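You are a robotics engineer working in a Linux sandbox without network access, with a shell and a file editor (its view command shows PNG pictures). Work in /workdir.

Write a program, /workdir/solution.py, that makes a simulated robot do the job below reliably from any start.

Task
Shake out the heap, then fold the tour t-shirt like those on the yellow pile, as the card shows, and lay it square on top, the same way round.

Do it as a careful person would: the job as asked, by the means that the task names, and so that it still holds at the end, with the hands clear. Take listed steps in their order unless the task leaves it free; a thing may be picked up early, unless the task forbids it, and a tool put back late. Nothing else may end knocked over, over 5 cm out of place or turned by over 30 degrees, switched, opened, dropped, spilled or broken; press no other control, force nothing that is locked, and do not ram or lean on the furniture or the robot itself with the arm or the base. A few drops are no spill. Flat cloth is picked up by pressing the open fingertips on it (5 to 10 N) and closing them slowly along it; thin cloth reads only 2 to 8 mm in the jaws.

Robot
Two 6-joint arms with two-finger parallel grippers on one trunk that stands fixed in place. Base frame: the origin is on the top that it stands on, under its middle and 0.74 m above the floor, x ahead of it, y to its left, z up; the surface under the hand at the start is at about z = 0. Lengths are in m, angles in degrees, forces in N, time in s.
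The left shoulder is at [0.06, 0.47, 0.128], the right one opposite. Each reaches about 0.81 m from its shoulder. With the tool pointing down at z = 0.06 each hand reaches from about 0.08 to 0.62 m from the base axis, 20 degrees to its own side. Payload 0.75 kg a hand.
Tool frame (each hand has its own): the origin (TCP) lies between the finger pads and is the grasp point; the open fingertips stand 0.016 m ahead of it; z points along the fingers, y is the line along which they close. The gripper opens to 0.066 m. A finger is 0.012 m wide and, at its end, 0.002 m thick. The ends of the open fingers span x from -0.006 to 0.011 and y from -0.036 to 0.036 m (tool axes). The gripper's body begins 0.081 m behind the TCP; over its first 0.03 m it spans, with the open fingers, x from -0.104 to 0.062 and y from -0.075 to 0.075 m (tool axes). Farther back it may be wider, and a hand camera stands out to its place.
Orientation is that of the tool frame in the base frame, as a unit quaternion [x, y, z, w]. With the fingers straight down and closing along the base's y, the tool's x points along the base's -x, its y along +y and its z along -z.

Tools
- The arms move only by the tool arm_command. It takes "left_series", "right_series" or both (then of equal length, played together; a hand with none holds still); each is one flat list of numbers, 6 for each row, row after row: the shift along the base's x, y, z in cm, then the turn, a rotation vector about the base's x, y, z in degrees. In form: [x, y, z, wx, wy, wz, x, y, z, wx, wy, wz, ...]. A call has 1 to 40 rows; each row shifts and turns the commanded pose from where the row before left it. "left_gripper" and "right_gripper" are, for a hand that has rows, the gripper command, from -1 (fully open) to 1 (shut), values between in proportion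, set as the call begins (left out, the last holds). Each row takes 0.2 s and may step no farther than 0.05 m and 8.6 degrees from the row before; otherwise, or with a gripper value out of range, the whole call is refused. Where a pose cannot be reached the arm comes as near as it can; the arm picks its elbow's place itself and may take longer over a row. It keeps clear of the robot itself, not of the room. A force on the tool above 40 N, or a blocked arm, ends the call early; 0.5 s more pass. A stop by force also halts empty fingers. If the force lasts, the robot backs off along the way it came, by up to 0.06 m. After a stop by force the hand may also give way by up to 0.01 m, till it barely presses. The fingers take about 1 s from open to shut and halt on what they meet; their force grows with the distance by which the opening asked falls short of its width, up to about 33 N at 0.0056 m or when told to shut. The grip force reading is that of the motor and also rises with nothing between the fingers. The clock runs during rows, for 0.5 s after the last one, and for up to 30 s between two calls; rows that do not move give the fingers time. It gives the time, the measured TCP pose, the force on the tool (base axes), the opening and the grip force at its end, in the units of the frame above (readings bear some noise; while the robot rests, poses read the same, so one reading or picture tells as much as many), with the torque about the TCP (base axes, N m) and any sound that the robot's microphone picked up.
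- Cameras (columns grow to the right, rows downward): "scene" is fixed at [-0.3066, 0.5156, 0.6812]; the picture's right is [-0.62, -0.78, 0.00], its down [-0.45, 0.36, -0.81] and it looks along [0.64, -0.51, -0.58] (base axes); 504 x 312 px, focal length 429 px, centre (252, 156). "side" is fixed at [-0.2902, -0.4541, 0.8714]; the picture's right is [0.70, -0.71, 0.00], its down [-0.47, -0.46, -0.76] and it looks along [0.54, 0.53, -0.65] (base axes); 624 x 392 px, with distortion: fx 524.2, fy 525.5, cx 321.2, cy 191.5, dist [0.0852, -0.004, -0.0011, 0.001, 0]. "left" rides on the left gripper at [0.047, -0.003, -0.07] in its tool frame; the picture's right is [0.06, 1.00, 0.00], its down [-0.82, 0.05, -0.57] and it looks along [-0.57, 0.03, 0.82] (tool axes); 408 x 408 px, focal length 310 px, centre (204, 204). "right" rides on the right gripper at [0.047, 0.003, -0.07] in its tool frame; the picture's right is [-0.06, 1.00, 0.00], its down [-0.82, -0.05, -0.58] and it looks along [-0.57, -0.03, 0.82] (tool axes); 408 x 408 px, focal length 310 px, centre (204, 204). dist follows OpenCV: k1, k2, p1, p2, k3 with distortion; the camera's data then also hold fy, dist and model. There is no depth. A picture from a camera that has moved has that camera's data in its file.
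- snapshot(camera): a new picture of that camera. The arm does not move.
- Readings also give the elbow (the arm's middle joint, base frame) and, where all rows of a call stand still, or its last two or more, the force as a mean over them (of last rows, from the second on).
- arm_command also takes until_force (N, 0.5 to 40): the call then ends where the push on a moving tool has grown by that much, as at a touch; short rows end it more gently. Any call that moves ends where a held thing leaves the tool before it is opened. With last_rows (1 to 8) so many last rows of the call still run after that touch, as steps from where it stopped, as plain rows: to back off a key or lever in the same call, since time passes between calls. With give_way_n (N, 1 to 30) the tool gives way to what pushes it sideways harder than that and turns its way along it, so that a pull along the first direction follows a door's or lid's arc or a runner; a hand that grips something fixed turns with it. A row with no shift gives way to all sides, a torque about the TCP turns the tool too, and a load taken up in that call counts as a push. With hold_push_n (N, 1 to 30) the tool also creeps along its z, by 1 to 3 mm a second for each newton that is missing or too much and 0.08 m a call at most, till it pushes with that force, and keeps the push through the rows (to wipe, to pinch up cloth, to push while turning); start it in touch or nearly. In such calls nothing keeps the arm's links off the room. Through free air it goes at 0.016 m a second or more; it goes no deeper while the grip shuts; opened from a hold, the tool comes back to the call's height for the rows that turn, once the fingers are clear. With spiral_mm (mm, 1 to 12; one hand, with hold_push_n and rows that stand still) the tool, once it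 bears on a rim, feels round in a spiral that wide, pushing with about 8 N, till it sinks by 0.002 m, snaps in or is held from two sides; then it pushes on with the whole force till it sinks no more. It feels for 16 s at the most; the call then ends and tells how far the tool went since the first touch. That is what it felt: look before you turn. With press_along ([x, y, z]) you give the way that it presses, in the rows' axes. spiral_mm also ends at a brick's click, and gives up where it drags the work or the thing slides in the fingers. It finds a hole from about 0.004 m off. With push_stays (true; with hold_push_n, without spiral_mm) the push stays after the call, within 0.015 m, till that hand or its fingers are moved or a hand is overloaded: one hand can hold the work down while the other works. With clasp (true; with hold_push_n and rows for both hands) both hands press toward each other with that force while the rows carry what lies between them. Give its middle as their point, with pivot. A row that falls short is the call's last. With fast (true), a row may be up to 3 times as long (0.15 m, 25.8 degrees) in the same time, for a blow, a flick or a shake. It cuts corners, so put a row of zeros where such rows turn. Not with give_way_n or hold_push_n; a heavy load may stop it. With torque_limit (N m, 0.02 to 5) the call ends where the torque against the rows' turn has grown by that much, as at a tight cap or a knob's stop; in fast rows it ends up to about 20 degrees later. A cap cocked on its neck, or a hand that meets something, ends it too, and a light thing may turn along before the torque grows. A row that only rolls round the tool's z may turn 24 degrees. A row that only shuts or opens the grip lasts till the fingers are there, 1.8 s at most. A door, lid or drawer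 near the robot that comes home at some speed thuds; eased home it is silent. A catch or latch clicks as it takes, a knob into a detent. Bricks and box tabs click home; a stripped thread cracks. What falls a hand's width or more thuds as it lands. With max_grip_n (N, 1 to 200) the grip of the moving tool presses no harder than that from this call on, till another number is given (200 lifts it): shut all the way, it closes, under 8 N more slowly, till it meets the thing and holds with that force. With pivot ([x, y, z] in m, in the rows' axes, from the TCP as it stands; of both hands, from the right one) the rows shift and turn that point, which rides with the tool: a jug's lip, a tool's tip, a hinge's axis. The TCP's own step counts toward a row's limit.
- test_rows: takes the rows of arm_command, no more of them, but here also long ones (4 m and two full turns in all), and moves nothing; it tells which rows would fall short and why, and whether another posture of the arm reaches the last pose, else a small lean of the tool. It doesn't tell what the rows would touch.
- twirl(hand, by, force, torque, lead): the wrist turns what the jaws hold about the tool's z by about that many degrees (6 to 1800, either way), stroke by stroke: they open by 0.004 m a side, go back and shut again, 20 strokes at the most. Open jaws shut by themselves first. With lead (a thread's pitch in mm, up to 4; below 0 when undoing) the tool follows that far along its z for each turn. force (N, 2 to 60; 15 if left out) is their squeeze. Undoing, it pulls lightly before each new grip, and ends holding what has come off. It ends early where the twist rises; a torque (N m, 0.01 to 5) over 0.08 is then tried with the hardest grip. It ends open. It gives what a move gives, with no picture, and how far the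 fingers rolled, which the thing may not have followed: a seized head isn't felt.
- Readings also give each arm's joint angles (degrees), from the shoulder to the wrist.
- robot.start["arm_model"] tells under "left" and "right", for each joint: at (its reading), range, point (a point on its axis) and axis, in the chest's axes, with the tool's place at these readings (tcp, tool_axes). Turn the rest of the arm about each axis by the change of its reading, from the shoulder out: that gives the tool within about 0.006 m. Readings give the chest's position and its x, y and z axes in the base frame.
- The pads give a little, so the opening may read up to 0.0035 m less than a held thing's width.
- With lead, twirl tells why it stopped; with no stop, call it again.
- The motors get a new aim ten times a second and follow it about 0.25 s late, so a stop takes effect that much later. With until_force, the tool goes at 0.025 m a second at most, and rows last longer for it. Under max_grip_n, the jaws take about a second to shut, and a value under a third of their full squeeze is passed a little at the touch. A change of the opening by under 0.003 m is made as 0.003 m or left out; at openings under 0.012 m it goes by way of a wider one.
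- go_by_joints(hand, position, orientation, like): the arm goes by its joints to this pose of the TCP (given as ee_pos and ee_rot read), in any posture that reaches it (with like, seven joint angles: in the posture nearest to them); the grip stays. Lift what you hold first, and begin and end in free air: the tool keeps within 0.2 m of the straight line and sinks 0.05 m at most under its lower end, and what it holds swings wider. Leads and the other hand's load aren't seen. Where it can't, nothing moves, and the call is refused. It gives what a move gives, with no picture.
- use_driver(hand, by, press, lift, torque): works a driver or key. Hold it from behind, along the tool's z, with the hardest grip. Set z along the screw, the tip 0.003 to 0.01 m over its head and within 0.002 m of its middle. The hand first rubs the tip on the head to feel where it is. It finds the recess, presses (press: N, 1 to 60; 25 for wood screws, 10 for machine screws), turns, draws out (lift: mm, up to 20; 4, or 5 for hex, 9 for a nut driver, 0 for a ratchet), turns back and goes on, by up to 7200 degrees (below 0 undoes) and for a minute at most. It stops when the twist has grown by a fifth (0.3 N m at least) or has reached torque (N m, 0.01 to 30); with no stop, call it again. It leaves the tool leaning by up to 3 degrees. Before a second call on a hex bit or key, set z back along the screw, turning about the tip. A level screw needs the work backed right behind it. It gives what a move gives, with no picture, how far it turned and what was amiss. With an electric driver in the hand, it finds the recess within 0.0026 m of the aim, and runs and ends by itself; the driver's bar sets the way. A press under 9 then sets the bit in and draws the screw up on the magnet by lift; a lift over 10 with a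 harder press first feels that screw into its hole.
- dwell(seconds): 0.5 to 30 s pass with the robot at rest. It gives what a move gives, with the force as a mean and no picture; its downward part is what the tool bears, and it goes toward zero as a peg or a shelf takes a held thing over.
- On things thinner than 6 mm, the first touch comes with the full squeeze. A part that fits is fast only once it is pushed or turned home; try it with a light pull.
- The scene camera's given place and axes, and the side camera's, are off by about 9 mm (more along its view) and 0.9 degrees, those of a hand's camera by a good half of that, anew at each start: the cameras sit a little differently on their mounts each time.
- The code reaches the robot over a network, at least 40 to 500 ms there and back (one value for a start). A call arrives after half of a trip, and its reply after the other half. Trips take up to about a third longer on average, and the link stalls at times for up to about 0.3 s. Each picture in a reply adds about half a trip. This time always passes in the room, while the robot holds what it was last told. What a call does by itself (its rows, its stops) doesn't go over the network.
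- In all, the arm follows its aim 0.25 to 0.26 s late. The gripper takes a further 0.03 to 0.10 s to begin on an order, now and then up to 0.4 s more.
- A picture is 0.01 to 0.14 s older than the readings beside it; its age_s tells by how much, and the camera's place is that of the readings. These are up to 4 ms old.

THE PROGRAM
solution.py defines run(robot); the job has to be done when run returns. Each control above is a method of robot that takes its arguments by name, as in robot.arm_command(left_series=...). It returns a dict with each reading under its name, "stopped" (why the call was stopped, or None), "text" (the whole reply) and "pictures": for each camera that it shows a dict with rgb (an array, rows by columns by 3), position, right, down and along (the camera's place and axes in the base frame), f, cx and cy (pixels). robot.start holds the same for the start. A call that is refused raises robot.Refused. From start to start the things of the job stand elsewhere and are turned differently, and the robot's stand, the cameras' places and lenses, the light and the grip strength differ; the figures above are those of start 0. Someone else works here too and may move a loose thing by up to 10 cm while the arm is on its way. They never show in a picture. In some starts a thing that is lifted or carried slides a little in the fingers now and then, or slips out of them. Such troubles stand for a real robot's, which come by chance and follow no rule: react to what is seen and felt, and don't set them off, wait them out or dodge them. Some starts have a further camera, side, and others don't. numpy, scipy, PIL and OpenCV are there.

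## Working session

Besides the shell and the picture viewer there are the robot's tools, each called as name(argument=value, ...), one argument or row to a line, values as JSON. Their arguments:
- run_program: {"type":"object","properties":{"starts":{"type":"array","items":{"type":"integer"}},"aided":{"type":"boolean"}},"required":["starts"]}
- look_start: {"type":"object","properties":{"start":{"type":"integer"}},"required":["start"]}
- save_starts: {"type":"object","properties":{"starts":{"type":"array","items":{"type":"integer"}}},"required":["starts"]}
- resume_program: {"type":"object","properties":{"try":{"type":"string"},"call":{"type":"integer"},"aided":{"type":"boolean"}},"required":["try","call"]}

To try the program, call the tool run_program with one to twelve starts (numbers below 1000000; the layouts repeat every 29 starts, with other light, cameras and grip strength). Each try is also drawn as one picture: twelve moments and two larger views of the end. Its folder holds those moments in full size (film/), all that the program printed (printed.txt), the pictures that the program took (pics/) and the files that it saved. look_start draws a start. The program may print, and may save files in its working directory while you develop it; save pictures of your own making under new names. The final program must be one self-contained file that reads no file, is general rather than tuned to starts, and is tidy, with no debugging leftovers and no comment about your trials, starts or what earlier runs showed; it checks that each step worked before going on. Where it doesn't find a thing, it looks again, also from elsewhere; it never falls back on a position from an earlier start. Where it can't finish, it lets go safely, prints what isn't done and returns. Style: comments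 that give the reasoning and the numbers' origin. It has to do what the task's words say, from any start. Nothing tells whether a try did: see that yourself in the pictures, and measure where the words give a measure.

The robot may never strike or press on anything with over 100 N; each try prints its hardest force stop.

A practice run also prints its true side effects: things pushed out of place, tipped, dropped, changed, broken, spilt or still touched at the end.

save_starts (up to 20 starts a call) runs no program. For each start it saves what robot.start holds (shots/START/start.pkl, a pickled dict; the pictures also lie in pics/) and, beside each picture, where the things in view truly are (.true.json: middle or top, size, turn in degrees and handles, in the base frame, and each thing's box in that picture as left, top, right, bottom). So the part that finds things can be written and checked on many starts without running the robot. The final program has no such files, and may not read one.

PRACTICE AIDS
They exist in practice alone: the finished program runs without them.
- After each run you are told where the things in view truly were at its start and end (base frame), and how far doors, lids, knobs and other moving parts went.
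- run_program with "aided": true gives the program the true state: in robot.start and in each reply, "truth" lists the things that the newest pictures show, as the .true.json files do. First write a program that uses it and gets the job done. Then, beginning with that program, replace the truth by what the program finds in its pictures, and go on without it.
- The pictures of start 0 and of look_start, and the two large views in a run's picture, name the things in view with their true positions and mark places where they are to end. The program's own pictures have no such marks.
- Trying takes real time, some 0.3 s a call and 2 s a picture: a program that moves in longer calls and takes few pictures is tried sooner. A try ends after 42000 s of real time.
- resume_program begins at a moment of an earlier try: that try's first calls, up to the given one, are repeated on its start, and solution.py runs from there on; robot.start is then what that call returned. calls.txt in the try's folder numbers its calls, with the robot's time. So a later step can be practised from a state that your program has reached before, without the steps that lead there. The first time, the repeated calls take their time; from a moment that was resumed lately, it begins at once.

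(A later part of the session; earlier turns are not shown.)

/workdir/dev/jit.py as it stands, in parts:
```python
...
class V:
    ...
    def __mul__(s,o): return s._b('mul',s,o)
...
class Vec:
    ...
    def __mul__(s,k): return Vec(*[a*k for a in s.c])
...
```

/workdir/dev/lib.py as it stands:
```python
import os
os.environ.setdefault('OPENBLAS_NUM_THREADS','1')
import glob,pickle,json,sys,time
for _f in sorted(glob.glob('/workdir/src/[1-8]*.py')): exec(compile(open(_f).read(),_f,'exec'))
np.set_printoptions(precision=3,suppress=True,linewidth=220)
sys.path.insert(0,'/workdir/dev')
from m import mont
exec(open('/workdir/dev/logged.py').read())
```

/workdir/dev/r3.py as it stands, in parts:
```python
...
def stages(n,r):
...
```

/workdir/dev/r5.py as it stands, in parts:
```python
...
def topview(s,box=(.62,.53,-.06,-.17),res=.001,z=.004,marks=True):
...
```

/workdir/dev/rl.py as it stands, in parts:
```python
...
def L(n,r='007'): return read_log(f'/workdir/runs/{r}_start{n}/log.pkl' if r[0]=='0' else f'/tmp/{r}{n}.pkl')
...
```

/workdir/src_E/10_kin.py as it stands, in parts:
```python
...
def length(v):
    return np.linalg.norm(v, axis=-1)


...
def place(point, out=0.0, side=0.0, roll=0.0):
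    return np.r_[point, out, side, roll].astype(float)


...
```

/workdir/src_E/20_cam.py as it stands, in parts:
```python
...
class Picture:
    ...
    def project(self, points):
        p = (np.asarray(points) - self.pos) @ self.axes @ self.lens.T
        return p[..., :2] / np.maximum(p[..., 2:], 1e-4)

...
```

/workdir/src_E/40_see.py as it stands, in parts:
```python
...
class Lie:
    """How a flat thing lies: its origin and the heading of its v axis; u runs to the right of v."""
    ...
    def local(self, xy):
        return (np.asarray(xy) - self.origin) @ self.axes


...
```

```bash
cd /workdir; cat src/74_fold.py src/76_stack.py src/78_run.py src/50_table.py; cat dev/goE.py
```

```text
# ----------------------------------------------------------------- folding

TAPER = 0.020       # each side is folded in this much more at the hem, where a narrow flap would spring back
SIDE_LOOP = {"right": -0.005, "left": 0.01}   # cloth that a fold's rounding takes up
STRIP_EDGE, BUNDLE_EDGE = 0.005, 0.01       # the heights at which the folded edges are seen
FOLD_LEAN = 45      # fingers that point back lay the cloth that they hold down forward
HEM_SHORT = 0.02    # the hem is laid this far below the collar, which leaves the shoulders bare for the next pinch
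HEM_GRIP, HEM_END = 0.026, 0.022        # how far inside the hem it is pinched, and how high it is let go
COLLAR_Y = 0.11     # the right hand can pinch the bundle upright up to here
DRAG_HEIGHT, DRAG_LOSS = 0.2, 0.074     # dragged from so high, the sagging strip spans so much less than its length
SLACK = 0.0


class Folder:
    """Folds the flat shirt as the card shows: the sides with the sleeves in, then the hem to the collar."""

    def __init__(self, job):
        self.job, self.arms, self.hands = job, job.arms, job.hands
        self.half = job.table.pile.width / 2

    def half_at(self, v):
        """Half the width that the strip is to have so far from the hem."""
        return self.half - TAPER * (1 - v / 0.455)

    def fold_side(self, guess, side):
        """Take hem corner and sleeve tip, draw them out, and carry them in an arc to their mirror images in the fold."""
        hands, seen = self.hands, Spread(self.job.look(), guess)
        lie = seen.lie
        if min(seen.showing[h, side] for h in HANDS) < 0.2:
            raise Trouble("a corner of the shirt does not show")
        hands.pinch({h: seen.spot(h, side, lie.way) for h in HANDS})
        first, ways, normal = {}, {}, unit((0.455, -TAPER))
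        for hand in HANDS:
            # The tip that is seen lies 5 mm inside the pattern's, as the cloth's corners are rounded.
            # One that lies farther in may be slack or tucked under, so it is drawn out part of the way.
            due = 0.6 * (CORNER[hand] - 0.005 * OUTWARD[hand]) + 0.4 * lie.local(seen.tips[hand, side]) * (side, 1)
            first[hand] = hands.held[hand] + lie.place(due * (side, 1)) - seen.tips[hand, side]
            inner = due - CORNER_GRIP * OUTWARD[hand]
            mirrored = inner - normal * (2 * (inner - (self.half_at(0), 0)) @ normal - SIDE_LOOP[hand])
            ways[hand] = lie.place(mirrored * (side, 1)) - first[hand]
        move = self.arms.move()
        for angle in np.linspace(0, np.pi, 10):
            # A half circle would be 0.5 of the way high; a lower arc leaves slack, so the body is not dragged.
            made = (1 - np.cos(angle)) / 2
            move.to({h: hands.carrying(h, first[h] + made * way, 0.012 + 0.004 * made + 0.36 * length(way) * np.sin(angle),
                                       -2 * made * hands.skew(h, lie.way), -unit(way) * FOLD_LEAN * made)
                     for h, way in ways.items()}, rows=1 if angle else 2)
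        move.run()
        hands.check(*HANDS)
        return lie

    def fold_sides(self, lie):
        """The near side goes first: drawing it out takes up what slack the laying has left."""
        near = retried(lambda _: self.fold_side(lie, -1))
        seen = Spread(self.job.look(), near)
        u, v = seen.lie.local(seen.patch.points).T
        if any(abs(np.min(u[abs(v - at_v) < 0.04], initial=0) + self.half_at(at_v)) > 0.04 for at_v in (0.1, 0.25, 0.4)):
            raise Trouble("the first side is not folded along its line")
        return retried(lambda _: self.fold_side(seen.lie, 1))

    def strip(self, way):
        """The shirt with both sides in; its upper half will show, and its lower half has to fit under that."""
        strip = Oblong(self.job.look(STRIP_EDGE), way)
        spare = 2 * self.half - strip.widths
        if abs(strip.length - SHIRT_LENGTH) > 0.025 or abs(spare[5:].min()) > 0.016 + SLACK or spare.min() < -0.016 - SLACK or spare[5:].max() > 0.04 + SLACK:
            raise Trouble("the sides are not folded to the pile's width")
        return strip

    def collar_goal(self, lie):
        """Where along the strip the collar is to be drawn: toward the right arm, as far as the pile allows."""
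        table = self.job.table
        v = SHIRT_LENGTH - (lie.place((0, SHIRT_LENGTH))[1] - COLLAR_Y) / lie.axes[1, 1]
        across = np.linspace(-self.half, self.half, 9)
        while v < SHIRT_LENGTH / 2 and sample(table.space, lie.place(
                np.c_[across, np.full(9, v - table.pile.length - 0.012)])).min() < 0:
            v += 0.005
        return v

    def collar_found(self, strip, guess):
        """The middle of the strip's collar end after it has been dragged, as the fixed cameras see it."""
        edge = strip.lie.local(strip.patch.edge) - (0, strip.length)
        end = Outline(edge[edge[:, 1] > -0.08][::2], (strip.patch.normals @ strip.lie.axes)[edge[:, 1] > -0.08][::2])
        patch = self.job.shirt_in(self.job.eyes.snap(*self.job.eyes.fixed), STRIP_EDGE + 0.002)
        found = end.refined(guess, patch)
        return found.origin if end.agreement(found, patch).mean() > 0.2 else guess.origin

    def fold_hem(self, way):
        """Draw the strip back by its hem till the right hand can reach the collar, then fold it in half."""
        hands, strip = self.hands, self.strip(way)
        lie, across = strip.lie, strip.widths[0] / 2 - 0.026
        spots = {h: edge_spot(lie.place((side * across, strip.ends_at(side * across)[0])), lie.way + 180, HEM_GRIP, 0.002)
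                 for h, side in zip(HANDS, (-1, 1))}
        hands.pinch(spots)

        def pair(v, z, leans=(0.0, 0.0)):
            return hands.pair(lie.place((0, v)), lie.way + 90, 2 * across, z, leans=leans)

        top = self.collar_goal(lie)
        back = top - (strip.length - HEM_GRIP) + DRAG_LOSS
        move = self.arms.move().to(pair(0.01, 0.06), CALM).to(pair(0.3 * back, 0.85 * DRAG_HEIGHT), CALM)
        move.to(pair(back, DRAG_HEIGHT), CALM).run()
        hands.check(*HANDS)
        # The dragged strip lies along the line from the hands to the collar, where v begins from now on.
        collar = self.collar_found(strip, Lie(lie.place((0, top)), lie.way))
        lie = Lie(collar, heading(collar - lie.place((0, back))))
        fold, last = -strip.length / 2, -HEM_SHORT - HEM_GRIP
        leans = np.array([backward_lean(h, at(lie.place((side * across, last)), HEM_END), lie.way, FOLD_LEAN)
                          for h, side in zip(HANDS, (-1, 1))])
        move = self.arms.move().to(pair(fold, 0.185), CALM)
        for angle in np.linspace(0, np.pi / 2, 8)[1:]:
            # The powers flatten the quarter circle, which leaves slack, so the fold is not dragged.
            move.to(pair(fold + (last - fold) * np.sin(angle)**1.3, HEM_END + (0.185 - HEM_END) * np.cos(angle)**1.3,
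                         leans * np.sin(angle)), rows=1)
        move.run()
        hands.check(*HANDS)
        hands.let_go(sweep=at(0.03 * lie.axes[:, 1], 0))
        return lie.way
# ---------------------------------------------------------------- stacking

BUNDLE_U = 0.062        # the bundle is held beside the collar, so far from its middle line
HEM_DEPTHS = (0.033, 0.042, 0.026)      # how much of the hem the pinch takes, try by try
BOTH_HALVES = 0.005     # the jaws read up to 4.5 mm on one half of the bundle, and 6 mm or more on both
SHRINK = 0.021          # lifting evens out the two halves, which shortens the bundle by so much
STACK_END = 0.03


class Stacker:
    """Lays the folded shirt on the pile, and checks how it lies there."""

    def __init__(self, job):
        self.job, self.arms, self.hands = job, job.arms, job.hands
        self.lifted = False     # whether the shirt has been on its way to the pile

    def lift(self, lie, size, grip):
        """Pinch both halves at the collar end, size from the fold; returns the move that lifts them."""
        hands, pile, hanging = self.hands, self.job.table.pile, size - grip
        opening = np.clip(grip - 0.014, 0.04, 0.06)
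        spots = {h: Step(lie.place((side * BUNDLE_U, hanging)), lie.way, opening, range(-40, 41, 10), 0.001, 0.0065)
                 for h, side in zip(HANDS, (1, -1))}
        hands.pinch(bound_for(spots, {h: pile.lie.place((side * BUNDLE_U, 0.07)) for h, side in zip(HANDS, (-1, 1))}))
        if min(map(self.arms.width, HANDS)) < BOTH_HALVES:
            raise Missed("a hand has only one half of the bundle")
        self.lifted = True
        move = self.arms.move()
        # Going back toward the fold while rising peels the bundle off without dragging it.
        for share, z in ((1.05, 0.05), (0.7, 0.7 * hanging), (0.35, hanging + 0.09)):
            move.to(hands.pair(lie.place((0, share * hanging)), lie.way - 90, 2 * BUNDLE_U, z), CALM)
        return move

    def over_pile(self, v, z, lean=FOLD_LEAN, sags=(0.0, 0.0)):
        pile = self.job.table.pile
        return self.hands.pair(pile.lie.place((0, v)), pile.lie.way + 90, 2 * BUNDLE_U, pile.height + z + np.mean(sags),
                               sags[0] - sags[1], leans=-lean * pile.lie.axes[:, 1])

    def lay(self, move, size, hanging):
        """Set the hanging bundle down fold first and go on toward the pile's collar, which brings the print up."""
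        # Setting the fold down a little too far back leaves the last bit to be drawn straight.
        first, last = -size / 2 - 0.013, hanging - size / 2
        move.to(self.over_pile(0.08, hanging + 0.06, 0), CALM).to(self.over_pile(first, hanging + 0.04), CALM).run()
        self.hands.check(*HANDS)
        self.hanging()
        # From hands that are not level the bundle would hang askew.
        sags = [self.arms.sag(h) for h in HANDS]
        move = self.arms.move().to(self.over_pile(first, hanging + 0.04, sags=sags), rows=1).wait(2 * ROW)
        move.to(self.over_pile(first, hanging - 0.015, sags=sags), rows=2)
        for made in np.linspace(0, 1, 9)[1:]:
            z = STACK_END + (hanging - 0.015 - STACK_END) * (1 - made)**0.9
            move.to(self.over_pile(first + made * (last - first), z, sags=sags), rows=1)
        move.run()
        self.hands.check(*HANDS)
        self.hands.let_go()

    def hanging(self):
        pass

    def carry(self, way, depth):
        """Take the bundle from the table to the pile."""
        bundle, pile = Oblong(self.job.look(BUNDLE_EDGE), way), self.job.table.pile
        size = np.mean([bundle.ends_at(side * BUNDLE_U)[1] for side in (1, -1)])
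        if abs(size - SHRINK - pile.length) > 0.02 + SLACK or abs(bundle.widths.max() - pile.width) > 0.02 + SLACK:
            raise Trouble("the folded shirt is not of the pile's size")
        self.job.check_pile()
        # The hem's place follows from the bundle's length; the fold's rounding takes up 1 cm.
        grip = np.clip(2 * size - SHIRT_LENGTH + 0.01, 0.015, 0.06) + depth
        self.lay(self.lift(bundle.lie, size, grip), size - SHRINK, size - grip)

    def misses(self):
        """How far the print is from that of the pile, how much higher, and how far each side stands out."""
        pile = self.job.table.pile
        pictures, label = self.job.print_near(pile.lie.origin)
        if label is None:
            raise Trouble("the print does not show on top")
        uv = pile.lie.local(self.job.eyes.top(pictures, (label[2] + pile.height) / 2).cloth_at(label).points)
        offset = pile.lie.local(label[:2]) - (0, pile.length / 2 - SHIRT_LENGTH + PRINT[1])
        return offset, label[2] - pile.height, np.r_[-uv.min(axis=0), uv.max(axis=0)] - np.tile((pile.width / 2, pile.length / 2), 2)

    def stack(self, way):
        retried(lambda depth: self.carry(way, depth), HEM_DEPTHS)
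        offset, thickness, out = self.misses()
        if abs(offset).max() > 0.018 or out.max() > 0.018 or thickness > 0.04:
            raise Trouble("the shirt does not lie square on the pile")
# -------------------------------------------------------------- all in turn

MOST_FAILURES = 8


def work(job):
    """Spread, fold and stack the shirt, beginning again from what is seen whenever a step fails."""
    job.survey()
    spreader, stacker, failures = Spreader(job), Stacker(job), 0
    while True:
        try:
            # After a failure the shirt may lie on the pile and hide its print.
            if failures and not job.check_pile() and (stacker.lifted or not job.beside_pile(job.overview())):
                stacker.lifted = False
                spreader.stretch(retried(lambda _: spreader.take_back()))
            stacker.lifted = False
            lie, folder = spreader.spread(), Folder(job)
            way = folder.fold_sides(lie).way
            return stacker.stack(retried(lambda _: folder.fold_hem(way)))
        except Trouble as trouble:
            job.troubled(trouble)
            failures += 1
            job.check_time()
            if failures == MOST_FAILURES:
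                raise
# ---------------------------------------------------------- shirt and table

# The flat shirt in metres, as measured from above: u across from the middle, v up from the hem.
HEM, SLEEVE, SEAM = np.array([0.168, 0.0]), np.array([0.271, 0.365]), np.array([0.165, 0.437])
SHIRT_LENGTH = 0.472
COLLAR = [(0.063, SHIRT_LENGTH), (0.025, 0.459)]
SHIRT = Shape([HEM, (0.168, 0.285), (0.218, 0.272), SLEEVE, SEAM, *COLLAR])
PRINT = np.array([0.0, 0.318])


class Pile:
    """The folded shirts: how the top one lies (v toward its collar), its size and its height."""

    def __init__(self, eyes, pictures):
        self.label = self.find_label(eyes, pictures)
        if self.label is None:
            raise Trouble("the pile's print is not seen")
        self.height = self.label[2]
        patch = eyes.top(pictures, self.height).cloth_at(self.label)
        centre, sides, angle = cv2.minAreaRect(patch.outline.astype(np.float32))
        # The print sits toward the fold, away from the collar.
        quarter = max(range(4), key=lambda k: toward(angle + 90 * k) @ (centre - self.label[:2]))
        self.length, self.width = sides[quarter % 2], sides[1 - quarter % 2]
        # The corners are rounded, so the sides lie some 3 mm inside the rectangle round them.
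        u, v = self.width / 2 - 0.004, self.length / 2 - 0.003
        self.lie = Shape([(u, -v), (u, v)]).refined(Lie(centre, angle + 90 * quarter), patch)

    @staticmethod
    def find_label(eyes, pictures):
        """The point, 1.5 to 12 cm above the table, at which most sight lines to a print meet, or None."""
        lines = [(p.pos, unit(p.rays(pixel))) for p in pictures for pixel in eyes.prints(p, 0.04)]
        origins, rays = np.reshape(lines, (-1, 2, 3)).transpose(1, 0, 2)
        across = np.eye(3) - rays[:, :, None] * rays[:, None]

        def meeting(used):
            return np.linalg.solve(across[used].sum(axis=0), np.einsum("kij,kj->i", across[used], origins[used]))

        points = [meeting([i, j]) for i in range(len(rays)) for j in range(i) if rays[i] @ rays[j] < 0.98]
        groups = [length(np.einsum("kij,kj->ki", across, p - origins)) < 0.005 for p in points if 0.015 < p[2] < 0.12]
        return meeting(max(groups, key=sum)) if max(map(sum, groups), default=0) > 1 else None

    def mask(self, margin):
        return polygon(self.lie.place(np.array([[1, 1], [1, -1], [-1, -1], [-1, 1]])
                                      * (self.width / 2 + margin, self.length / 2 + margin)))


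class Table:
    """Where the table is free, and the place on it at which the shirt can lie flat."""

    def __init__(self, pile, top):
        self.pile, self.top = pile, top
        free = top.seen.copy()
        for mask in patches(top.yellow):
            free |= mask
        free = shrink(grow(free, 6), 4) & ~pile.mask(0.006)
        self.space = distance_to(~free) - distance_to(free)
        # What hides the wood beyond the work area is the card, which leans back by 20 degrees.
        card = ~free & ~pile.mask(0.02) & (GRID[..., 0] > 0.4) & (abs(GRID[..., 1]) < 0.4)
        foot = GRID[::4, ::4][card[::4, ::4]]
        self.room = Room([at(p + (0.34 * z, 0), z) for z in np.arange(0, 0.28, 0.018) for p in foot]
                         + [at(p, pile.height) for p in GRID[::4, ::4][pile.mask(0)[::4, ::4]]])
        self.layout = self.find_layout()

    def find_layout(self):
        """The hem goes toward the right arm, which has to reach its corners, the sleeves to the left arm."""
        origins = np.mgrid[0.16:0.36:0.005, -0.12:0.1:0.005].reshape(2, -1).T
        found = []
        for way in range(74, 107, 4):
            points = origins[:, None] + Lie((0, 0), way).place(SHIRT.points[::2])
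            spare = sample(self.space, points).min(axis=1)
            # Within 14 cm of its own shoulder the left hand could not take the near sleeve.
            sleeves = origins + Lie((0, 0), way).place(SLEEVE * (-1, 1))
            spare = np.minimum(spare, length(sleeves - SHOULDER["left"][:2]) - 0.14)
            worth = np.minimum(spare, 0.025) + 0.2 * np.minimum(spare, 0.05) - 0.1 * origins[:, 1] - abs(way - 92) / 3000
            found.append((worth.max(), Lie(origins[worth.argmax()], way)))
        return max(found, key=lambda f: f[0])[1]
W_={'HEM_END':.03,'HEM_GRIP':.032}; LO={'STACK_END':.022}
LANES={29:{},57:W_,34:LO,36:{**W_,**LO},39:{},41:W_,42:LO,43:{**W_,**LO},45:{},46:W_,49:LO,54:{**W_,**LO}}
def mm(x): return (np.asarray(x)*1e3).round().astype(int).tolist()
def after(cls,name,fn,before=None):
    f=getattr(cls,name)
    def w(s,*a,**k):
        if before: before(s,*a)
        r=f(s,*a,**k)
        if fn: fn(s,r,*a)
        return r
    setattr(cls,name,w)
def watch(J,R):
    """notes and extra pictures"""
    H,A,E=J.hands,J.arms,J.eyes; pinch,let_go=H.pinch,H.let_go; J.stage='spread'; J.why=0; tr=lambda:R.truth.get('tour t-shirt')
    def stage(n): return lambda *a:setattr(J,'stage',n if isinstance(n,str) else n(*a))
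    def pinch2(spots):
        if J.why: R.note('say',J.why); J.why=0
        R.note('spots',spots={h:vars(s) for h,s in spots.items()})
        try: pinch(spots)
        finally: R.note('pinch',w={h:A.width(h) for h in spots},pose=dict(A.pose))
        if J.stage in('hem','stack','mend'): E.snap(*spots)
    def let_go2(hs=HANDS,sweep=None):
        if any(A.holds(h) for h in HANDS):
            R.note('release',w={h:A.width(h) for h in HANDS},pose=dict(A.pose))
            if J.stage in('hem','stack','mend'): E.snap(*HANDS,*E.fixed)
        let_go(hs,sweep)
    H.pinch,H.let_go=pinch2,let_go2
    def looked(s,r,*a):
        if J.fresh:
            if J.stage!='spread': E.snap(*E.fixed)
            R.note('look',J.stage,truth=tr())
    after(Job,'overview',looked,lambda s,*a:setattr(J,'fresh',J.last_look[0] is not A.reply))
    after(Job,'look_past_right_hand',lambda *a:R.note('look','keep',truth=tr()))
    def surveyed(*a):
        p=J.table.pile; R.note('cal',fit=J.fit,errors=A.calibration.errors,wood=E.wood)
        R.note('pile',origin=p.lie.origin,way=p.lie.way,size=(p.width,p.length,p.height),label=p.label,layout=(J.table.layout.origin,J.table.layout.way),truth=dict(R.truth),space=J.table.space.astype(np.float16))
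    after(Job,'survey',surveyed)
    after(Job,'print_near',lambda s,r,*a:R.note('label',label=r[1],n=len(r[0])))
    after(Job,'check_pile',lambda s,r:R.note('say','pile%d'%r))
    after(Job,'troubled',lambda s,r,x:(R.note('trouble',text=str(x)),setattr(J,'stage','spread')))
    after(Spread,'__init__',lambda s,*a:R.note('spread',matched=s.matched,rec=s.recognised,up=s.face_up,lie=(s.lie.origin,s.lie.way),area=area(s.patch.mask),showing=s.showing,flat=s.roughness()<1,rough=s.roughness()))
    after(Oblong,'__init__',lambda s,*a:(R.note('lie',lie=(s.lie.origin,s.lie.way),size=s.length,widths=s.widths),R.note('say','O%d%s'%(s.length*1e3,mm(s.widths[::4])))))
    for k in('by_a_side','by_a_sleeve','by_a_tip','take_back'): after(Spreader,k,None,lambda *a,k=k:setattr(J,'why',k[5:]))
    after(Spreader,'trail',lambda s,r,*a:(R.note('look','trail',truth=tr(),held=s.laid[0]),R.note('say','%d'%(1e3*length(r.inner-s.laid[0])))))
    after(Folder,'fold_side',stage(lambda s,r,g,side:'side%d'%side))
    after(Folder,'strip',stage('hem'))
    after(Folder,'collar_found',lambda s,r,st,g:(R.note('look','drag',truth=tr(),pose=dict(A.pose),collar=r,guess=g.origin),R.note('say','c%s'%mm(g.local(r)))))
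    after(Stacker,'lift',None,stage('stack'))
    after(Spreader,'lay_by_ends',None,lambda s,a:R.note('say','ENDS%d'%(a*1e3)))
    after(Arms,'in_reach',lambda s,r,*a:r or R.note('say','nr'))
    after(Stacker,'hanging',lambda *a:(E.snap(*E.fixed),R.note('look','hang',truth=tr(),pose=dict(A.pose),w={h:A.width(h) for h in HANDS})))
    f=Stacker.misses
    def misses(s):
        try: r=f(s)
        except Trouble as x:
            if STOP: raise TimeoutError(str(x))
            raise
        finally: E.snap(*E.fixed); R.note('look','end',truth=tr(),all=dict(R.truth))
        R.note('say','off%s th%d out%s'%(mm(r[0]),r[1]*1e3,mm(r[2])))
        if STOP: raise TimeoutError('stacked')
        return r
    Stacker.misses=misses
    def step(s,seen):
        if R.t>TMAX: raise TimeoutError('tmax')
    after(Spreader,'step',None,step)
STOP,TMAX,SLACK=True,300,.012
def job(R):
    J=Job(R); watch(J,R)
    try: work(J); R.note('say','DONE')
    except (Trouble,TimeoutError) as x: R.note('say','END '+str(x))
def run(robot):
    import traceback
    cv2.setNumThreads(1)
    R=Logged(robot); R.until=time.time()+165*60; V=LANES.get(int(os.getcwd().split('start')[-1].split('_')[0]),{}); globals().update(V); R.note('variant',V=V)
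    try: job(R)
    except Exception: R.note('error',text=traceback.format_exc())
```

```bash
cd /workdir/dev; cat r3.py r20.py r21.py r5.py; python3 rl.py 021 "[34,39,45,36]"
```

```text
# r3.py round "[starts]" : fold stages with lies and spots
from rl import *
def tipsof(sp):
    if 'xy' in sp: d=toward(sp['closing'])*sp['opening']/2; return sp['xy']-d,sp['xy']+d
    if 'tips' in sp: return sp['tips']
    return sp['inner'],sp['inner']+toward(sp['outward'])*sp['opening']
def stages(n,r):
    G=L(n,r); C=Calibration(['left','right','scene','side']); out=[]; P=[]; sp=None
    for k,t,w,a,rep in G:
        if k=='note' and a[0]=='cal': C.errors=rep['errors']; wood=rep['wood']
        if k=='arm_command': P=[]
        if k=='snapshot': P.append(C.correct(Picture(a['camera'],rep['pictures'][a['camera']])))
        if k=='note' and a[0]=='look': out.append(dict(stage=a[1],t=t,P=list(P),tr=rep.get('truth'),wood=wood))
        if k=='note' and a[0] in('spread','lie') and out: out[-1]['lie']=Lie(*rep['lie']); out[-1]['rep']=rep
        if k=='note' and a[0]=='spots' and out: out[-1].setdefault('spots',rep['spots']); sp=rep['spots']
        if k=='note' and a[0]=='pinch' and out and 'spots' in out[-1] and out[-1]['spots'] is sp and 'xy' not in list(sp.values())[0]:
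            for h in sp:
                p=rep['pose'][h]; R=axes_of(h,p); c=p[:3]+R@[.002,0,TIP]; sp[h]['tips']=[(c+k*R[:,1]*sp[h]['opening']/2)[:2] for k in(-1,1)]
    return out
def draw(n,s,z=.005,k=1):
    T=Top([(p,yellowness(p.rgb)-s['wood'][p.name]) for p in s['P'] if p.name in HANDS],z); im=cv2.resize(T.rgb[...,::-1].clip(0,255).astype(np.uint8),None,fx=k,fy=k,interpolation=cv2.INTER_CUBIC); q=lambda p:tuple(((map_cell(p)+.5)*k-.5).round().astype(int).tolist())
    if 'lie' in s: cv2.line(im,q(s['lie'].place((-.1,0))),q(s['lie'].place((.1,0))),(255,255,255)); cv2.line(im,q(s['lie'].origin),q(s['lie'].place((0,.472 if s['stage']!='hem' else -.23))),(255,255,255))
    for sp in s.get('spots',{}).values(): a,b=tipsof(sp); cv2.line(im,q(a),q(b),(0,200,0),2)
    if s['tr'] and 'own_corners' in s['tr']:
        for i,c in enumerate(s['tr']['own_corners']+[s['tr']['neck']]): cv2.circle(im,q(c),2,[(0,0,255),(255,0,255),(255,0,0),(255,255,0),(255,255,255)][i],-1)
    im=(im[70*k:400*k,90*k:470*k] if s['stage']!='end' else im[220*k:430*k,350*k:592*k]).copy(); cv2.putText(im,'%d %s t%.0f'%(n,s['stage'],s['t']),(3,14),0,.5,(255,255,255),1); return im
if __name__=='__main__':
    rows=[]
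    for n in eval(sys.argv[2]):
        S=stages(n,sys.argv[1]); i=[j for j,s in enumerate(S) if s['stage']!='spread']
        if i: rows.append([draw(n,s,.045 if s['stage']=='end' else .005) for s in S[i[0]-1:][:6]])
    k=max(map(len,rows)); mont([i for r in rows for i in (r+[r[0]*0]*k)[:k]],'/workdir/view/a.jpg',k,min(330,int(2000/k*330/380)))
# r20.py round "[starts]" : states after diagonal lays
from r5 import *
ims=[]; r=sys.argv[1]
for n in eval(sys.argv[2]):
    S=stages(n,r)
    for i,s in enumerate(S):
        if s['stage']!='keep': continue
        kept='spots' in s; t=s if kept or i+1==len(S) else S[i+1]
        im,q=topview(t,(.56,.55,-.06,-.17),res=.0018)
        if 'lie' in t: cv2.polylines(im,[np.array([q(p) for p in t['lie'].place(SHIRT.corners)])],True,(255,255,255) if t['rep']['rec'] else (0,0,0),1)
        cv2.putText(im,'%d t%.0f %.2f %s'%(n,s['t'],s['tr']['lies_open'],'KEEP' if kept else ''),(3,18),0,.6,(255,255,255),2); ims.append(im)
print(len(ims)); mont(ims,'/workdir/view/a.jpg',5,344)
# r21.py round "[starts]" : states after side lays
from r5 import *
ims=[]; r=sys.argv[1]
for n in eval(sys.argv[2]):
    S=stages(n,r)
    for i,s in enumerate(S):
        if s['stage']!='spread' or 'lie' not in s or not i: continue
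        p=S[i-1]
        if not('spots' in p and(p['stage']=='keep' or p['stage']=='spread' and len(p['spots'])==2)): continue
        im,q=topview(s,(.58,.55,-.06,-.15),res=.0016); R=s['rep']
        cv2.polylines(im,[np.array([q(p) for p in s['lie'].place(SHIRT.corners)])],True,(255,255,255) if R['rec'] else (0,0,0),1)
        cv2.putText(im,'%d t%.0f %.2f %s'%(n,s['t'],s['tr']['lies_open'],'FLAT' if R['flat'] else ''),(3,18),0,.7,(255,255,255),2); ims.append(im)
print(len(ims)); mont(ims,'/workdir/view/a.jpg',4,400)
# r5.py round "[starts]" : results of side lays (raw top views)
from r3 import *
def topview(s,box=(.62,.53,-.06,-.17),res=.001,z=.004,marks=True):
    x1,y1,x0,y0=box; sh=(int((x1-x0)/res),int((y1-y0)/res)); G=np.stack(np.meshgrid(x1-res*np.arange(sh[0]),y1-res*np.arange(sh[1]),indexing='ij'),-1); tot=np.zeros(sh,np.float32)+1e-9; im=np.zeros(sh+(3,),np.float32)
    for p in s['P']:
        if p.name not in HANDS: continue
        f=lambda a:p.onto(a,np.array([x1,y1,z]),(0,-res,0),(-res,0,0),sh); ex=yellowness(p.rgb)-s['wood'][p.name]
        w=(f(shrink(ex>-.11,3).astype(np.float32))>.99)+1e-4*(f(np.ones(ex.shape,np.float32))>.99); w=w*np.exp(-12*length(G-p.pos[:2])/p.pos[2])*1e6
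        wood=np.median(p.rgb[abs(ex)<.04][:,0]) if (abs(ex)<.04).any() else 150
        im+=w[...,None]*f(p.rgb)*(165/wood); tot+=w
    im=(im/tot[...,None])[...,::-1].clip(0,255).astype(np.uint8).copy(); q=lambda p:(int(round((y1-p[1])/res)),int(round((x1-p[0])/res)))
    if marks and s['tr'] and 'own_corners' in s['tr']:
        for i,c in enumerate(s['tr']['own_corners']+[s['tr']['neck']]): cv2.circle(im,q(c),3,[(0,0,255),(255,0,255),(255,0,0),(255,255,0),(255,255,255)][i],-1)
    if marks:
        for sp in s.get('spots',{}).values(): a,b=tipsof(sp); cv2.line(im,q(a),q(b),(0,160,0),2)
    return im,q
if __name__=='__main__':
    ims=[]
    for n in eval(sys.argv[2]):
        for s in stages(n,sys.argv[1]):
            if s['stage']=='spread' and 'rep' in s and eval(sys.argv[3],{'o':s['tr']['lies_open'],'t':s['t']}):
                im,q=topview(s,res=.0015); cv2.putText(im,'%d t%.0f %.2f'%(n,s['t'],s['tr']['lies_open']),(3,18),0,.7,(255,255,255),2); ims.append(im)
    print(len(ims)); c=int(sys.argv[4]); mont(ims,'/workdir/view/a.jpg',c,min(450,int(2000/c)))
== 34 wall 120 min sim 223: cal(1616,0.27) L[ 0.17] m0.19 25:P[l8.1] 242 44:P[l1.6] 509 57:P[r2.9] ENDS570 L[keep 0.61] m0.61 75:P[l2.3] L[ 0.84] m0.85^ side 101:P[l2.3 r2.0] L[ 0.92] m0.78^ side 123:P[l2.5 r2.0] L[ 0.95] m1.19r0.8 m1.19r0.8 146:P[l2.5 r2.3] L[side- 0.72] m0.84 m0.84 161:P[l2.7 r2.3] L[side1 0.49] O477[173, 189, 205] 177:P[l3.1 r2.9] c[6, -7] L[hem 0.26] O245[193, 201, 203] pile1 202:P[l8.1 r7.2] L[end 0.25] off[6, -10] th31 out[1, 22, 13, -7] END stacked
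== 39 wall 108 min sim 209: cal(1661,0.29) L[ 0.17] m0.19 29:P[l8.7] 261 49:P[l5.8] 514 62:P[r1.9] ENDS570 L[keep 0.60] m0.54^ 82:P[l2.5] L[ 0.90] m0.98r1.5 side 106:P[l2.5 r1.8] L[ 0.95] m1.08r0.7 m1.08r0.7 130:P[l2.1 r2.4] L[side- 0.73] m0.68 m0.68 146:P[l2.5 r1.8] L[side1 0.50] O474[180, 195, 213] 164:P[l3.4 r3.6] c[-3, -2] L[hem 0.28] O244[203, 207, 210] pile1 192:P[l9.0 r8.7] L[end 0.26] off[9, -1] th36 out[-1, 8, 21, -7] END stacked
== 45 wall 143 min sim 296: cal(1732,0.26) L[ 0.17] m0.19 36:P[l8.5] 265 53:P[l2.1] 518 67:P[r2.5] ENDS570 L[keep 0.62] m0.51^ 89:P[l2.3] L[ 0.88] m0.77r2.1 side 114:P[l2.3 r1.6] L[ 0.89] m0.87r1.7 side 140:P[l2.3 r3.0] L[ 0.97] m1.08r0.5 m1.08r0.6 169:P[l2.3 r2.3] L[side- 0.74] m0.73 m0.73 187:P[l2.5 r2.5] L[side1 0.51] O474[186, 190, 214] 207:P[l3.5 r2.5] c[-1, -4] L[hem 0.27] O241[200, 207, 216] pile1 245:P[l4.8 r5.3] L[stack 0.27] O235[199, 212, 212] pile1 271:P[l6.7 r6.2] L[end 0.27] off[-4, -5] th36 out[9, 2, 6, -2] END stacked
== 36 wall 160 min sim 368: cal(1635,0.33) L[ 0.17] m0.18 38:P[l8.2] 264 55:P[l2.0] 494 69:P[r2.7] ENDS570 L[keep 0.67] m0.51^ 92:P[l2.4] L[ 0.86] m0.71r2.7 side 118:P[l2.6 r2.4] L[ 0.87] m0.75r2.2 side 144:P[l2.6 r2.4] L[ 0.89] m0.93r2.4 side 170:P[l2.6 r2.4] L[ 0.86] m0.75 side 196:P[l2.7 r2.4] L[ 0.90] m0.95r2.5 side 222:P[l1.9 r2.4] L[ 0.90] m1.09r2.6 side 248:P[l2.4 r2.6] L[ 0.95] m1.08r0.9 m1.08r0.9 274:P[l2.2 r2.0] L[side- 0.72] m0.79 m0.79 292:P[l3.1 r3.1] L[side1 0.47] O459[173, 189, 206] 313:P[l4.1 r3.7] c[-2, -21] L[hem 0.26] O238[193, 195, 203] pile1 348:P[l7.1 r5.3] L[end 0.23] off[5, 2] th47 out[0, 6, 0, -9] END stacked
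```

```bash
cd /workdir/dev; python3 r3.py 021 "[34,39,45,36]"; ls ../runs/021_start34 ../runs/021_start34/film; cat xv.py
```

```text
../runs/021_start34:
calls.txt
film
film.png
log.pkl
pics
printed.txt
solution.py

../runs/021_start34/film:
00_0s.png
01_15s.png
02_39s.png
03_66s.png
04_85s.png
05_106s.png
06_128s.png
07_152s.png
08_169s.png
09_183s.png
10_208s.png
11_223s.png
# xv.py run : jaws during the pinch (hand cameras; outer finger on the right), the bundle and the end
from r5 import *
r=sys.argv[1]; n=lanes(r)[0]; G=L(n,r); ims=[]
def gam(im): im=im[...,::-1].astype(np.float32); return (255*(im/im.max())**.7).astype(np.uint8)
for s,e in zip(stages(n,r),[e for e in G if e[0]=='note' and e[3][0]=='look']):
    tag=s['stage']
    if tag.startswith('jaw'):
        for p in s['P']:
            if p.name in HANDS:
                im=cv2.resize(gam(p.rgb[60:360,54:354]),(400,400),interpolation=cv2.INTER_CUBIC)
                if tag!='jaw lay' and axes_of(p.name,e[4]['pose'][p.name])[1,1]<0: im=im[:,::-1].copy()
                cv2.putText(im,'%s %s w%.1f'%(p.name[0],tag[4:],e[4]['w'][p.name]*1e3),(2,16),0,.55,(255,255,255),2); ims.append(im)
    elif tag in('hem','bundle','end'):
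        c=np.array(s['tr']['centre']); im,q=topview(s,(c[0]+.16,c[1]+.16,c[0]-.16,c[1]-.16),.0008,.06 if tag=='end' else .015); ims.append(im)
    if tag in('end','lift'):
        c=np.array(s['tr']['centre'])
        for p in s['P']:
            if p.name=='scene':
                u=p.project(c); k=.17*p.lens[0,0]/length(c-p.pos); ims.append(gam(cv2.getRectSubPix(p.rgb,(int(2*k),int(2*k)),tuple(map(float,u)))))
    if tag=='end':
        p=[e[4] for e in G if e[0]=='note' and e[3][0]=='pile'][0]; l=Lie(p['origin'],p['way']); t=s['tr']; f=lambda x:np.c_[l.local(np.array(x)[:,:2]),np.array(x)[:,2]-.041].__mul__(1e3).round().astype(int).tolist()
        print('corners',f(t['corners']),'hem',f(t['own_corners'][:2]),'neck',f([t['neck']]),'top',round(t['top_z']*1e3-41))
ims=[cv2.resize(o,(400,400),interpolation=cv2.INTER_CUBIC) for o in ims]; W=min(len(ims),4 if len(ims)!=6 else 3); ims+=[ims[0]*0]*(-len(ims)%W)
cv2.imwrite('/workdir/view/a.jpg',np.vstack([np.hstack(ims[i:i+W]) for i in range(0,len(ims),W)]))
```

View /workdir/view/a.jpg

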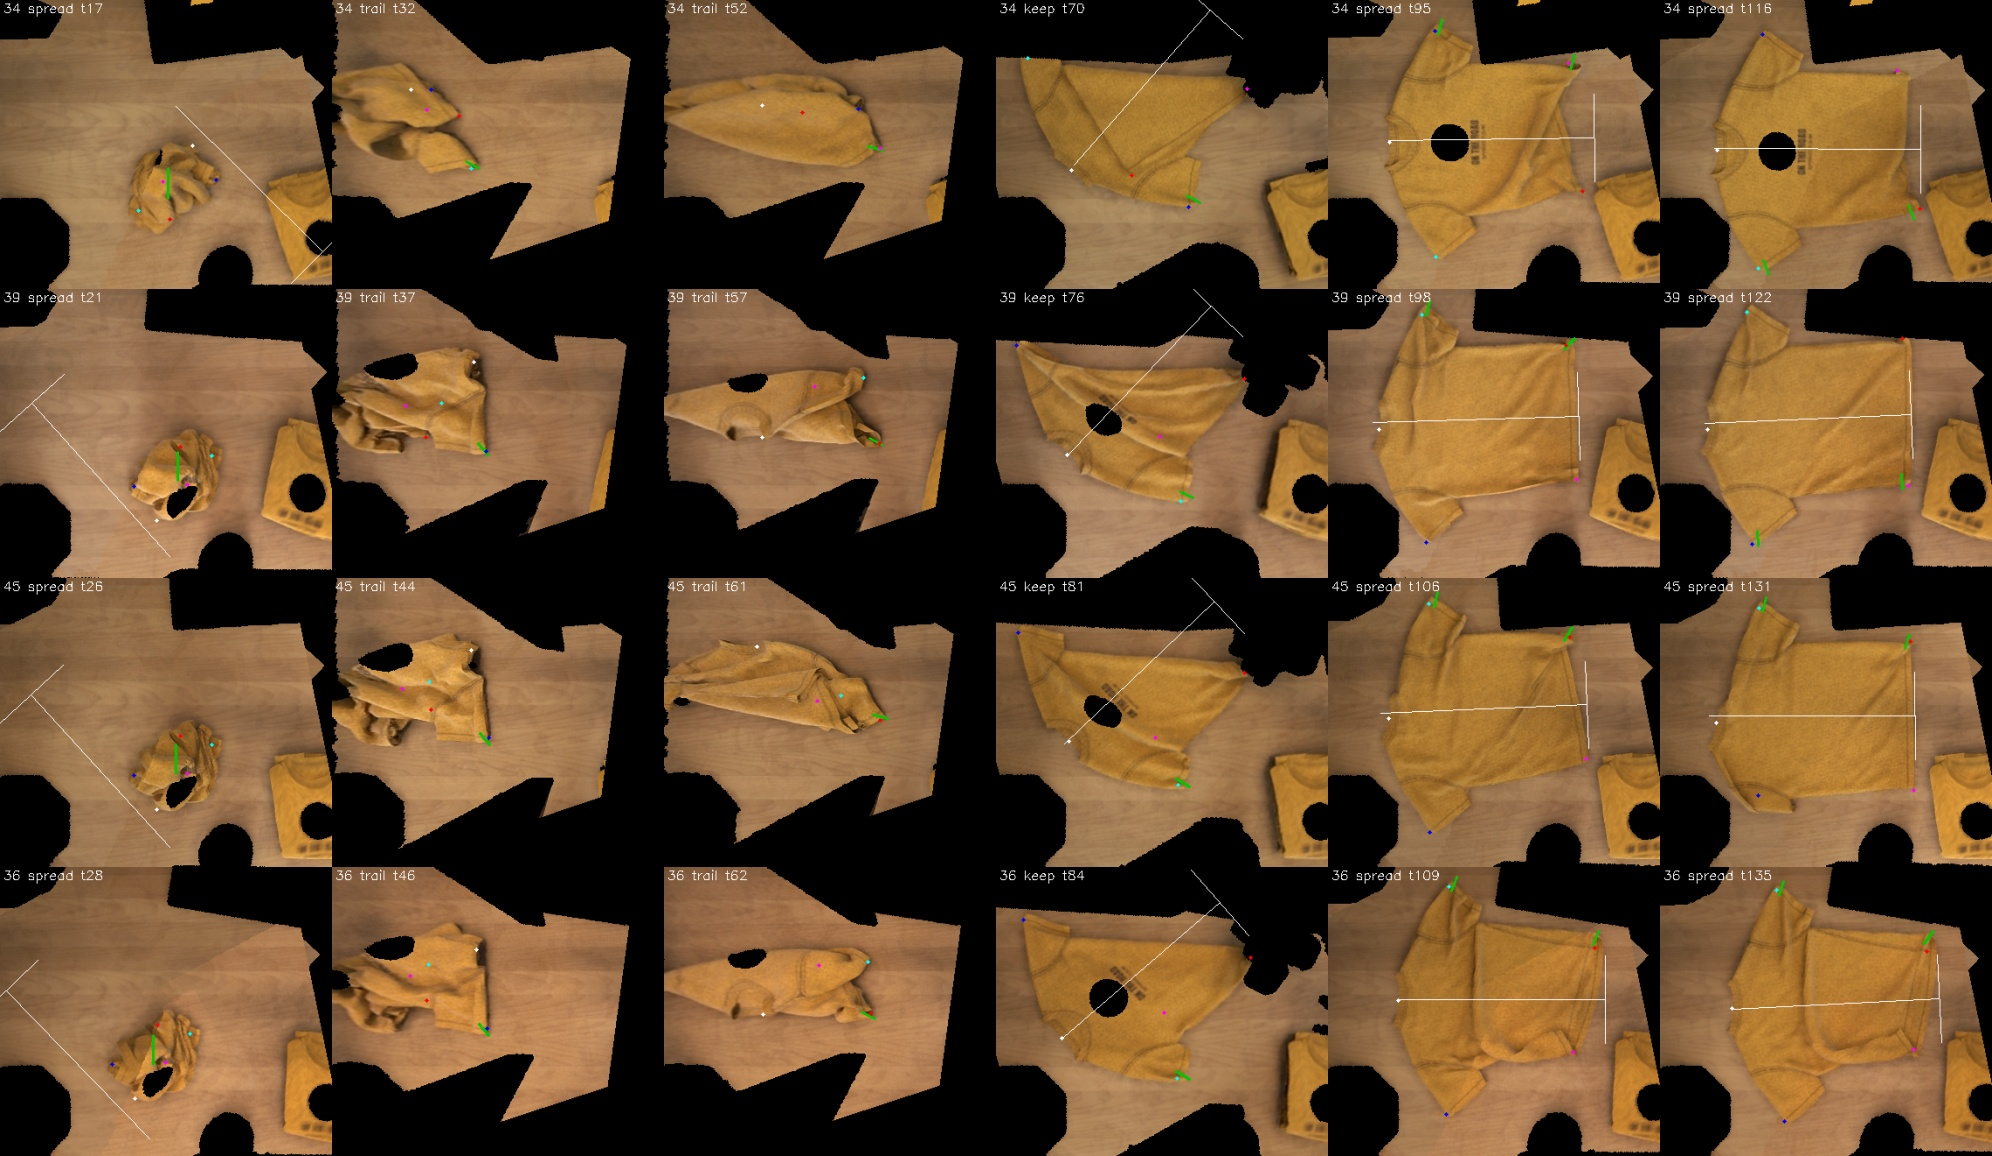

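```bash
cd /workdir/dev; cat > r25.py <<'E'
# r25.py round "[starts]" : strip, bundle, end (top), end (scene), end (side)
from r5 import *
r=sys.argv[1]; rows=[]
def gam(im): im=im[...,::-1].astype(np.float32); return (255*(im/im.max())**.7).astype(np.uint8)
for n in eval(sys.argv[2]):
    G=L(n,r); S=stages(n,r); ims=[]; p0=[e[4] for e in G if e[0]=='note' and e[3][0]=='pile'][0]; l=Lie(p0['origin'],p0['way'])
    last=lambda tag:([s for s in S if s['stage'] in tag] or [None])[-1]
    s=last(('side1',)); c=np.array(s['tr']['centre']); ims.append(topview(s,(c[0]+.26,c[1]+.26,c[0]-.26,c[1]-.26),.0013,.008)[0])
    s=last(('hem','stack')); c=np.array(s['tr']['centre']); ims.append(topview(s,(c[0]+.16,c[1]+.16,c[0]-.16,c[1]-.16),.0008,.015)[0])
    s=last(('end',))
    if s:
        c=l.origin; im,q=topview(s,(c[0]+.16,c[1]+.16,c[0]-.16,c[1]-.16),.0008,.06)
        w,h,_=p0['size']; cv2.polylines(im,[np.array([q(p) for p in l.place(np.array([[1,1],[1,-1],[-1,-1],[-1,1]])*(w/2,h/2))])],True,(255,255,255),1); ims.append(im)
        c=np.r_[c,.05]
        for p in s['P']:
            if p.name in('scene','side'):
                u=p.project(c); k=.17*p.lens[0,0]/length(c-p.pos); ims.append(gam(cv2.getRectSubPix(p.rgb,(int(2*k),int(2*k)),tuple(map(float,u)))))
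        t=s['tr']; f=lambda x:np.c_[l.local(np.array(x)[:,:2]),np.array(x)[:,2]-.041].__mul__(1e3).round().astype(int).tolist()
        print(n,'size',np.round(p0['size'],3),'corners',f(t['corners']),'own',f(t['own_corners']),'neck',f([t['neck']]),'top',round(t['top_z']*1e3-41))
    ims=[cv2.resize(o,(400,400),interpolation=cv2.INTER_CUBIC) for o in ims]; ims+=[ims[0]*0]*(5-len(ims)); cv2.putText(ims[0],str(n),(3,18),0,.7,(255,255,255),2); rows.append(np.hstack(ims[:5]))
cv2.imwrite('/workdir/view/a.jpg',np.vstack(rows))
E
python3 r25.py 021 "[34,39,45,36]"; python3 - <<'E'
from rl import *
G=L(34,'021')
e=[e for e in G if e[0]=='note' and e[3][0]=='look'][-1]
for k,v in e[4]['all'].items(): print(k,v)
E
```

```text
34 size [0.207 0.232 0.039] corners [[73, 95, 12], [-103, 66, 19], [-77, -142, 10], [104, -127, 20]] own [[-1, 80, 11], [17, 63, 16], [-25, -24, 13], [62, 10, 12]] neck [[-10, 78, 18]] top 43
39 size [0.209 0.231 0.036] corners [[-94, 67, 16], [-78, -125, 14], [125, -117, 11], [70, 98, 10]] own [[-10, 74, 18], [67, 46, 11], [-19, 4, 15], [57, 2, 16]] neck [[3, 66, 35]] top 49
45 size [0.207 0.231 0.037] corners [[70, 104, 21], [-100, 92, 12], [-96, -121, 9], [106, -111, 12]] own [[-23, 75, 17], [18, 69, 9], [-16, -10, 10], [33, -14, 9]] neck [[-17, 88, 16]] top 49
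36 size [0.207 0.231 0.036] corners [[-78, 85, 6], [-93, -114, 18], [105, -123, 7], [95, 84, 28]] own [[1, 90, 17], [30, 75, 19], [-38, 18, 22], [62, 27, 12]] neck [[-10, 91, 19]] top 54
tour t-shirt {'name': 'tour t-shirt', 'centre': [0.091, -0.228, 0.055], 'corners': [[0.225, -0.262, 0.053], [0.159, -0.096, 0.06], [-0.039, -0.167, 0.051], [0.015, -0.34, 0.061]], 'top_z': 0.084, 'own_corners': [[0.194, -0.193, 0.052], [0.182, -0.214, 0.057], [0.088, -0.192, 0.054], [0.14, -0.269, 0.053]], 'lies_open': 0.25, 'neck': [0.19, -0.184, 0.059]}
orange patch plug {'name': 'orange patch plug', 'centre': [0.328, -0.539, 0.007], 'size': [0.014, 0.014, 0.068], 'yaw': 11.0, 'tilt': 90, 'foot_top_z': [0.0, 0.014]}
red patch plug {'name': 'red patch plug', 'centre': [0.253, -0.539, 0.007], 'size': [0.014, 0.014, 0.068], 'yaw': 8.0, 'tilt': 90, 'foot_top_z': [0.0, 0.014]}
orange patch lead {'name': 'orange patch lead', 'centre': [0.31, -0.65, 0.003], 'corners': [[0.326, -0.712, 0.002], [0.328, -0.571, 0.007], [0.292, -0.571, 0.007], [0.294, -0.712, 0.002]], 'top_z': 0.007}
folded tour t-shirt {'name': 'folded tour t-shirt', 'centre': [0.115, -0.21, 0.031], 'size': [0.215, 0.244, 0.021], 'yaw': -75.0, 'tilt': 0, 'foot_top_z': [0.021, 0.041]}
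folding card {'name': 'folding card', 'centre': [0.604, -0.032, 0.133], 'size': [0.42, 0.193, 0.265], 'yaw': -82.0, 'tilt': 0, 'foot_top_z': [0.0, 0.265]}
```

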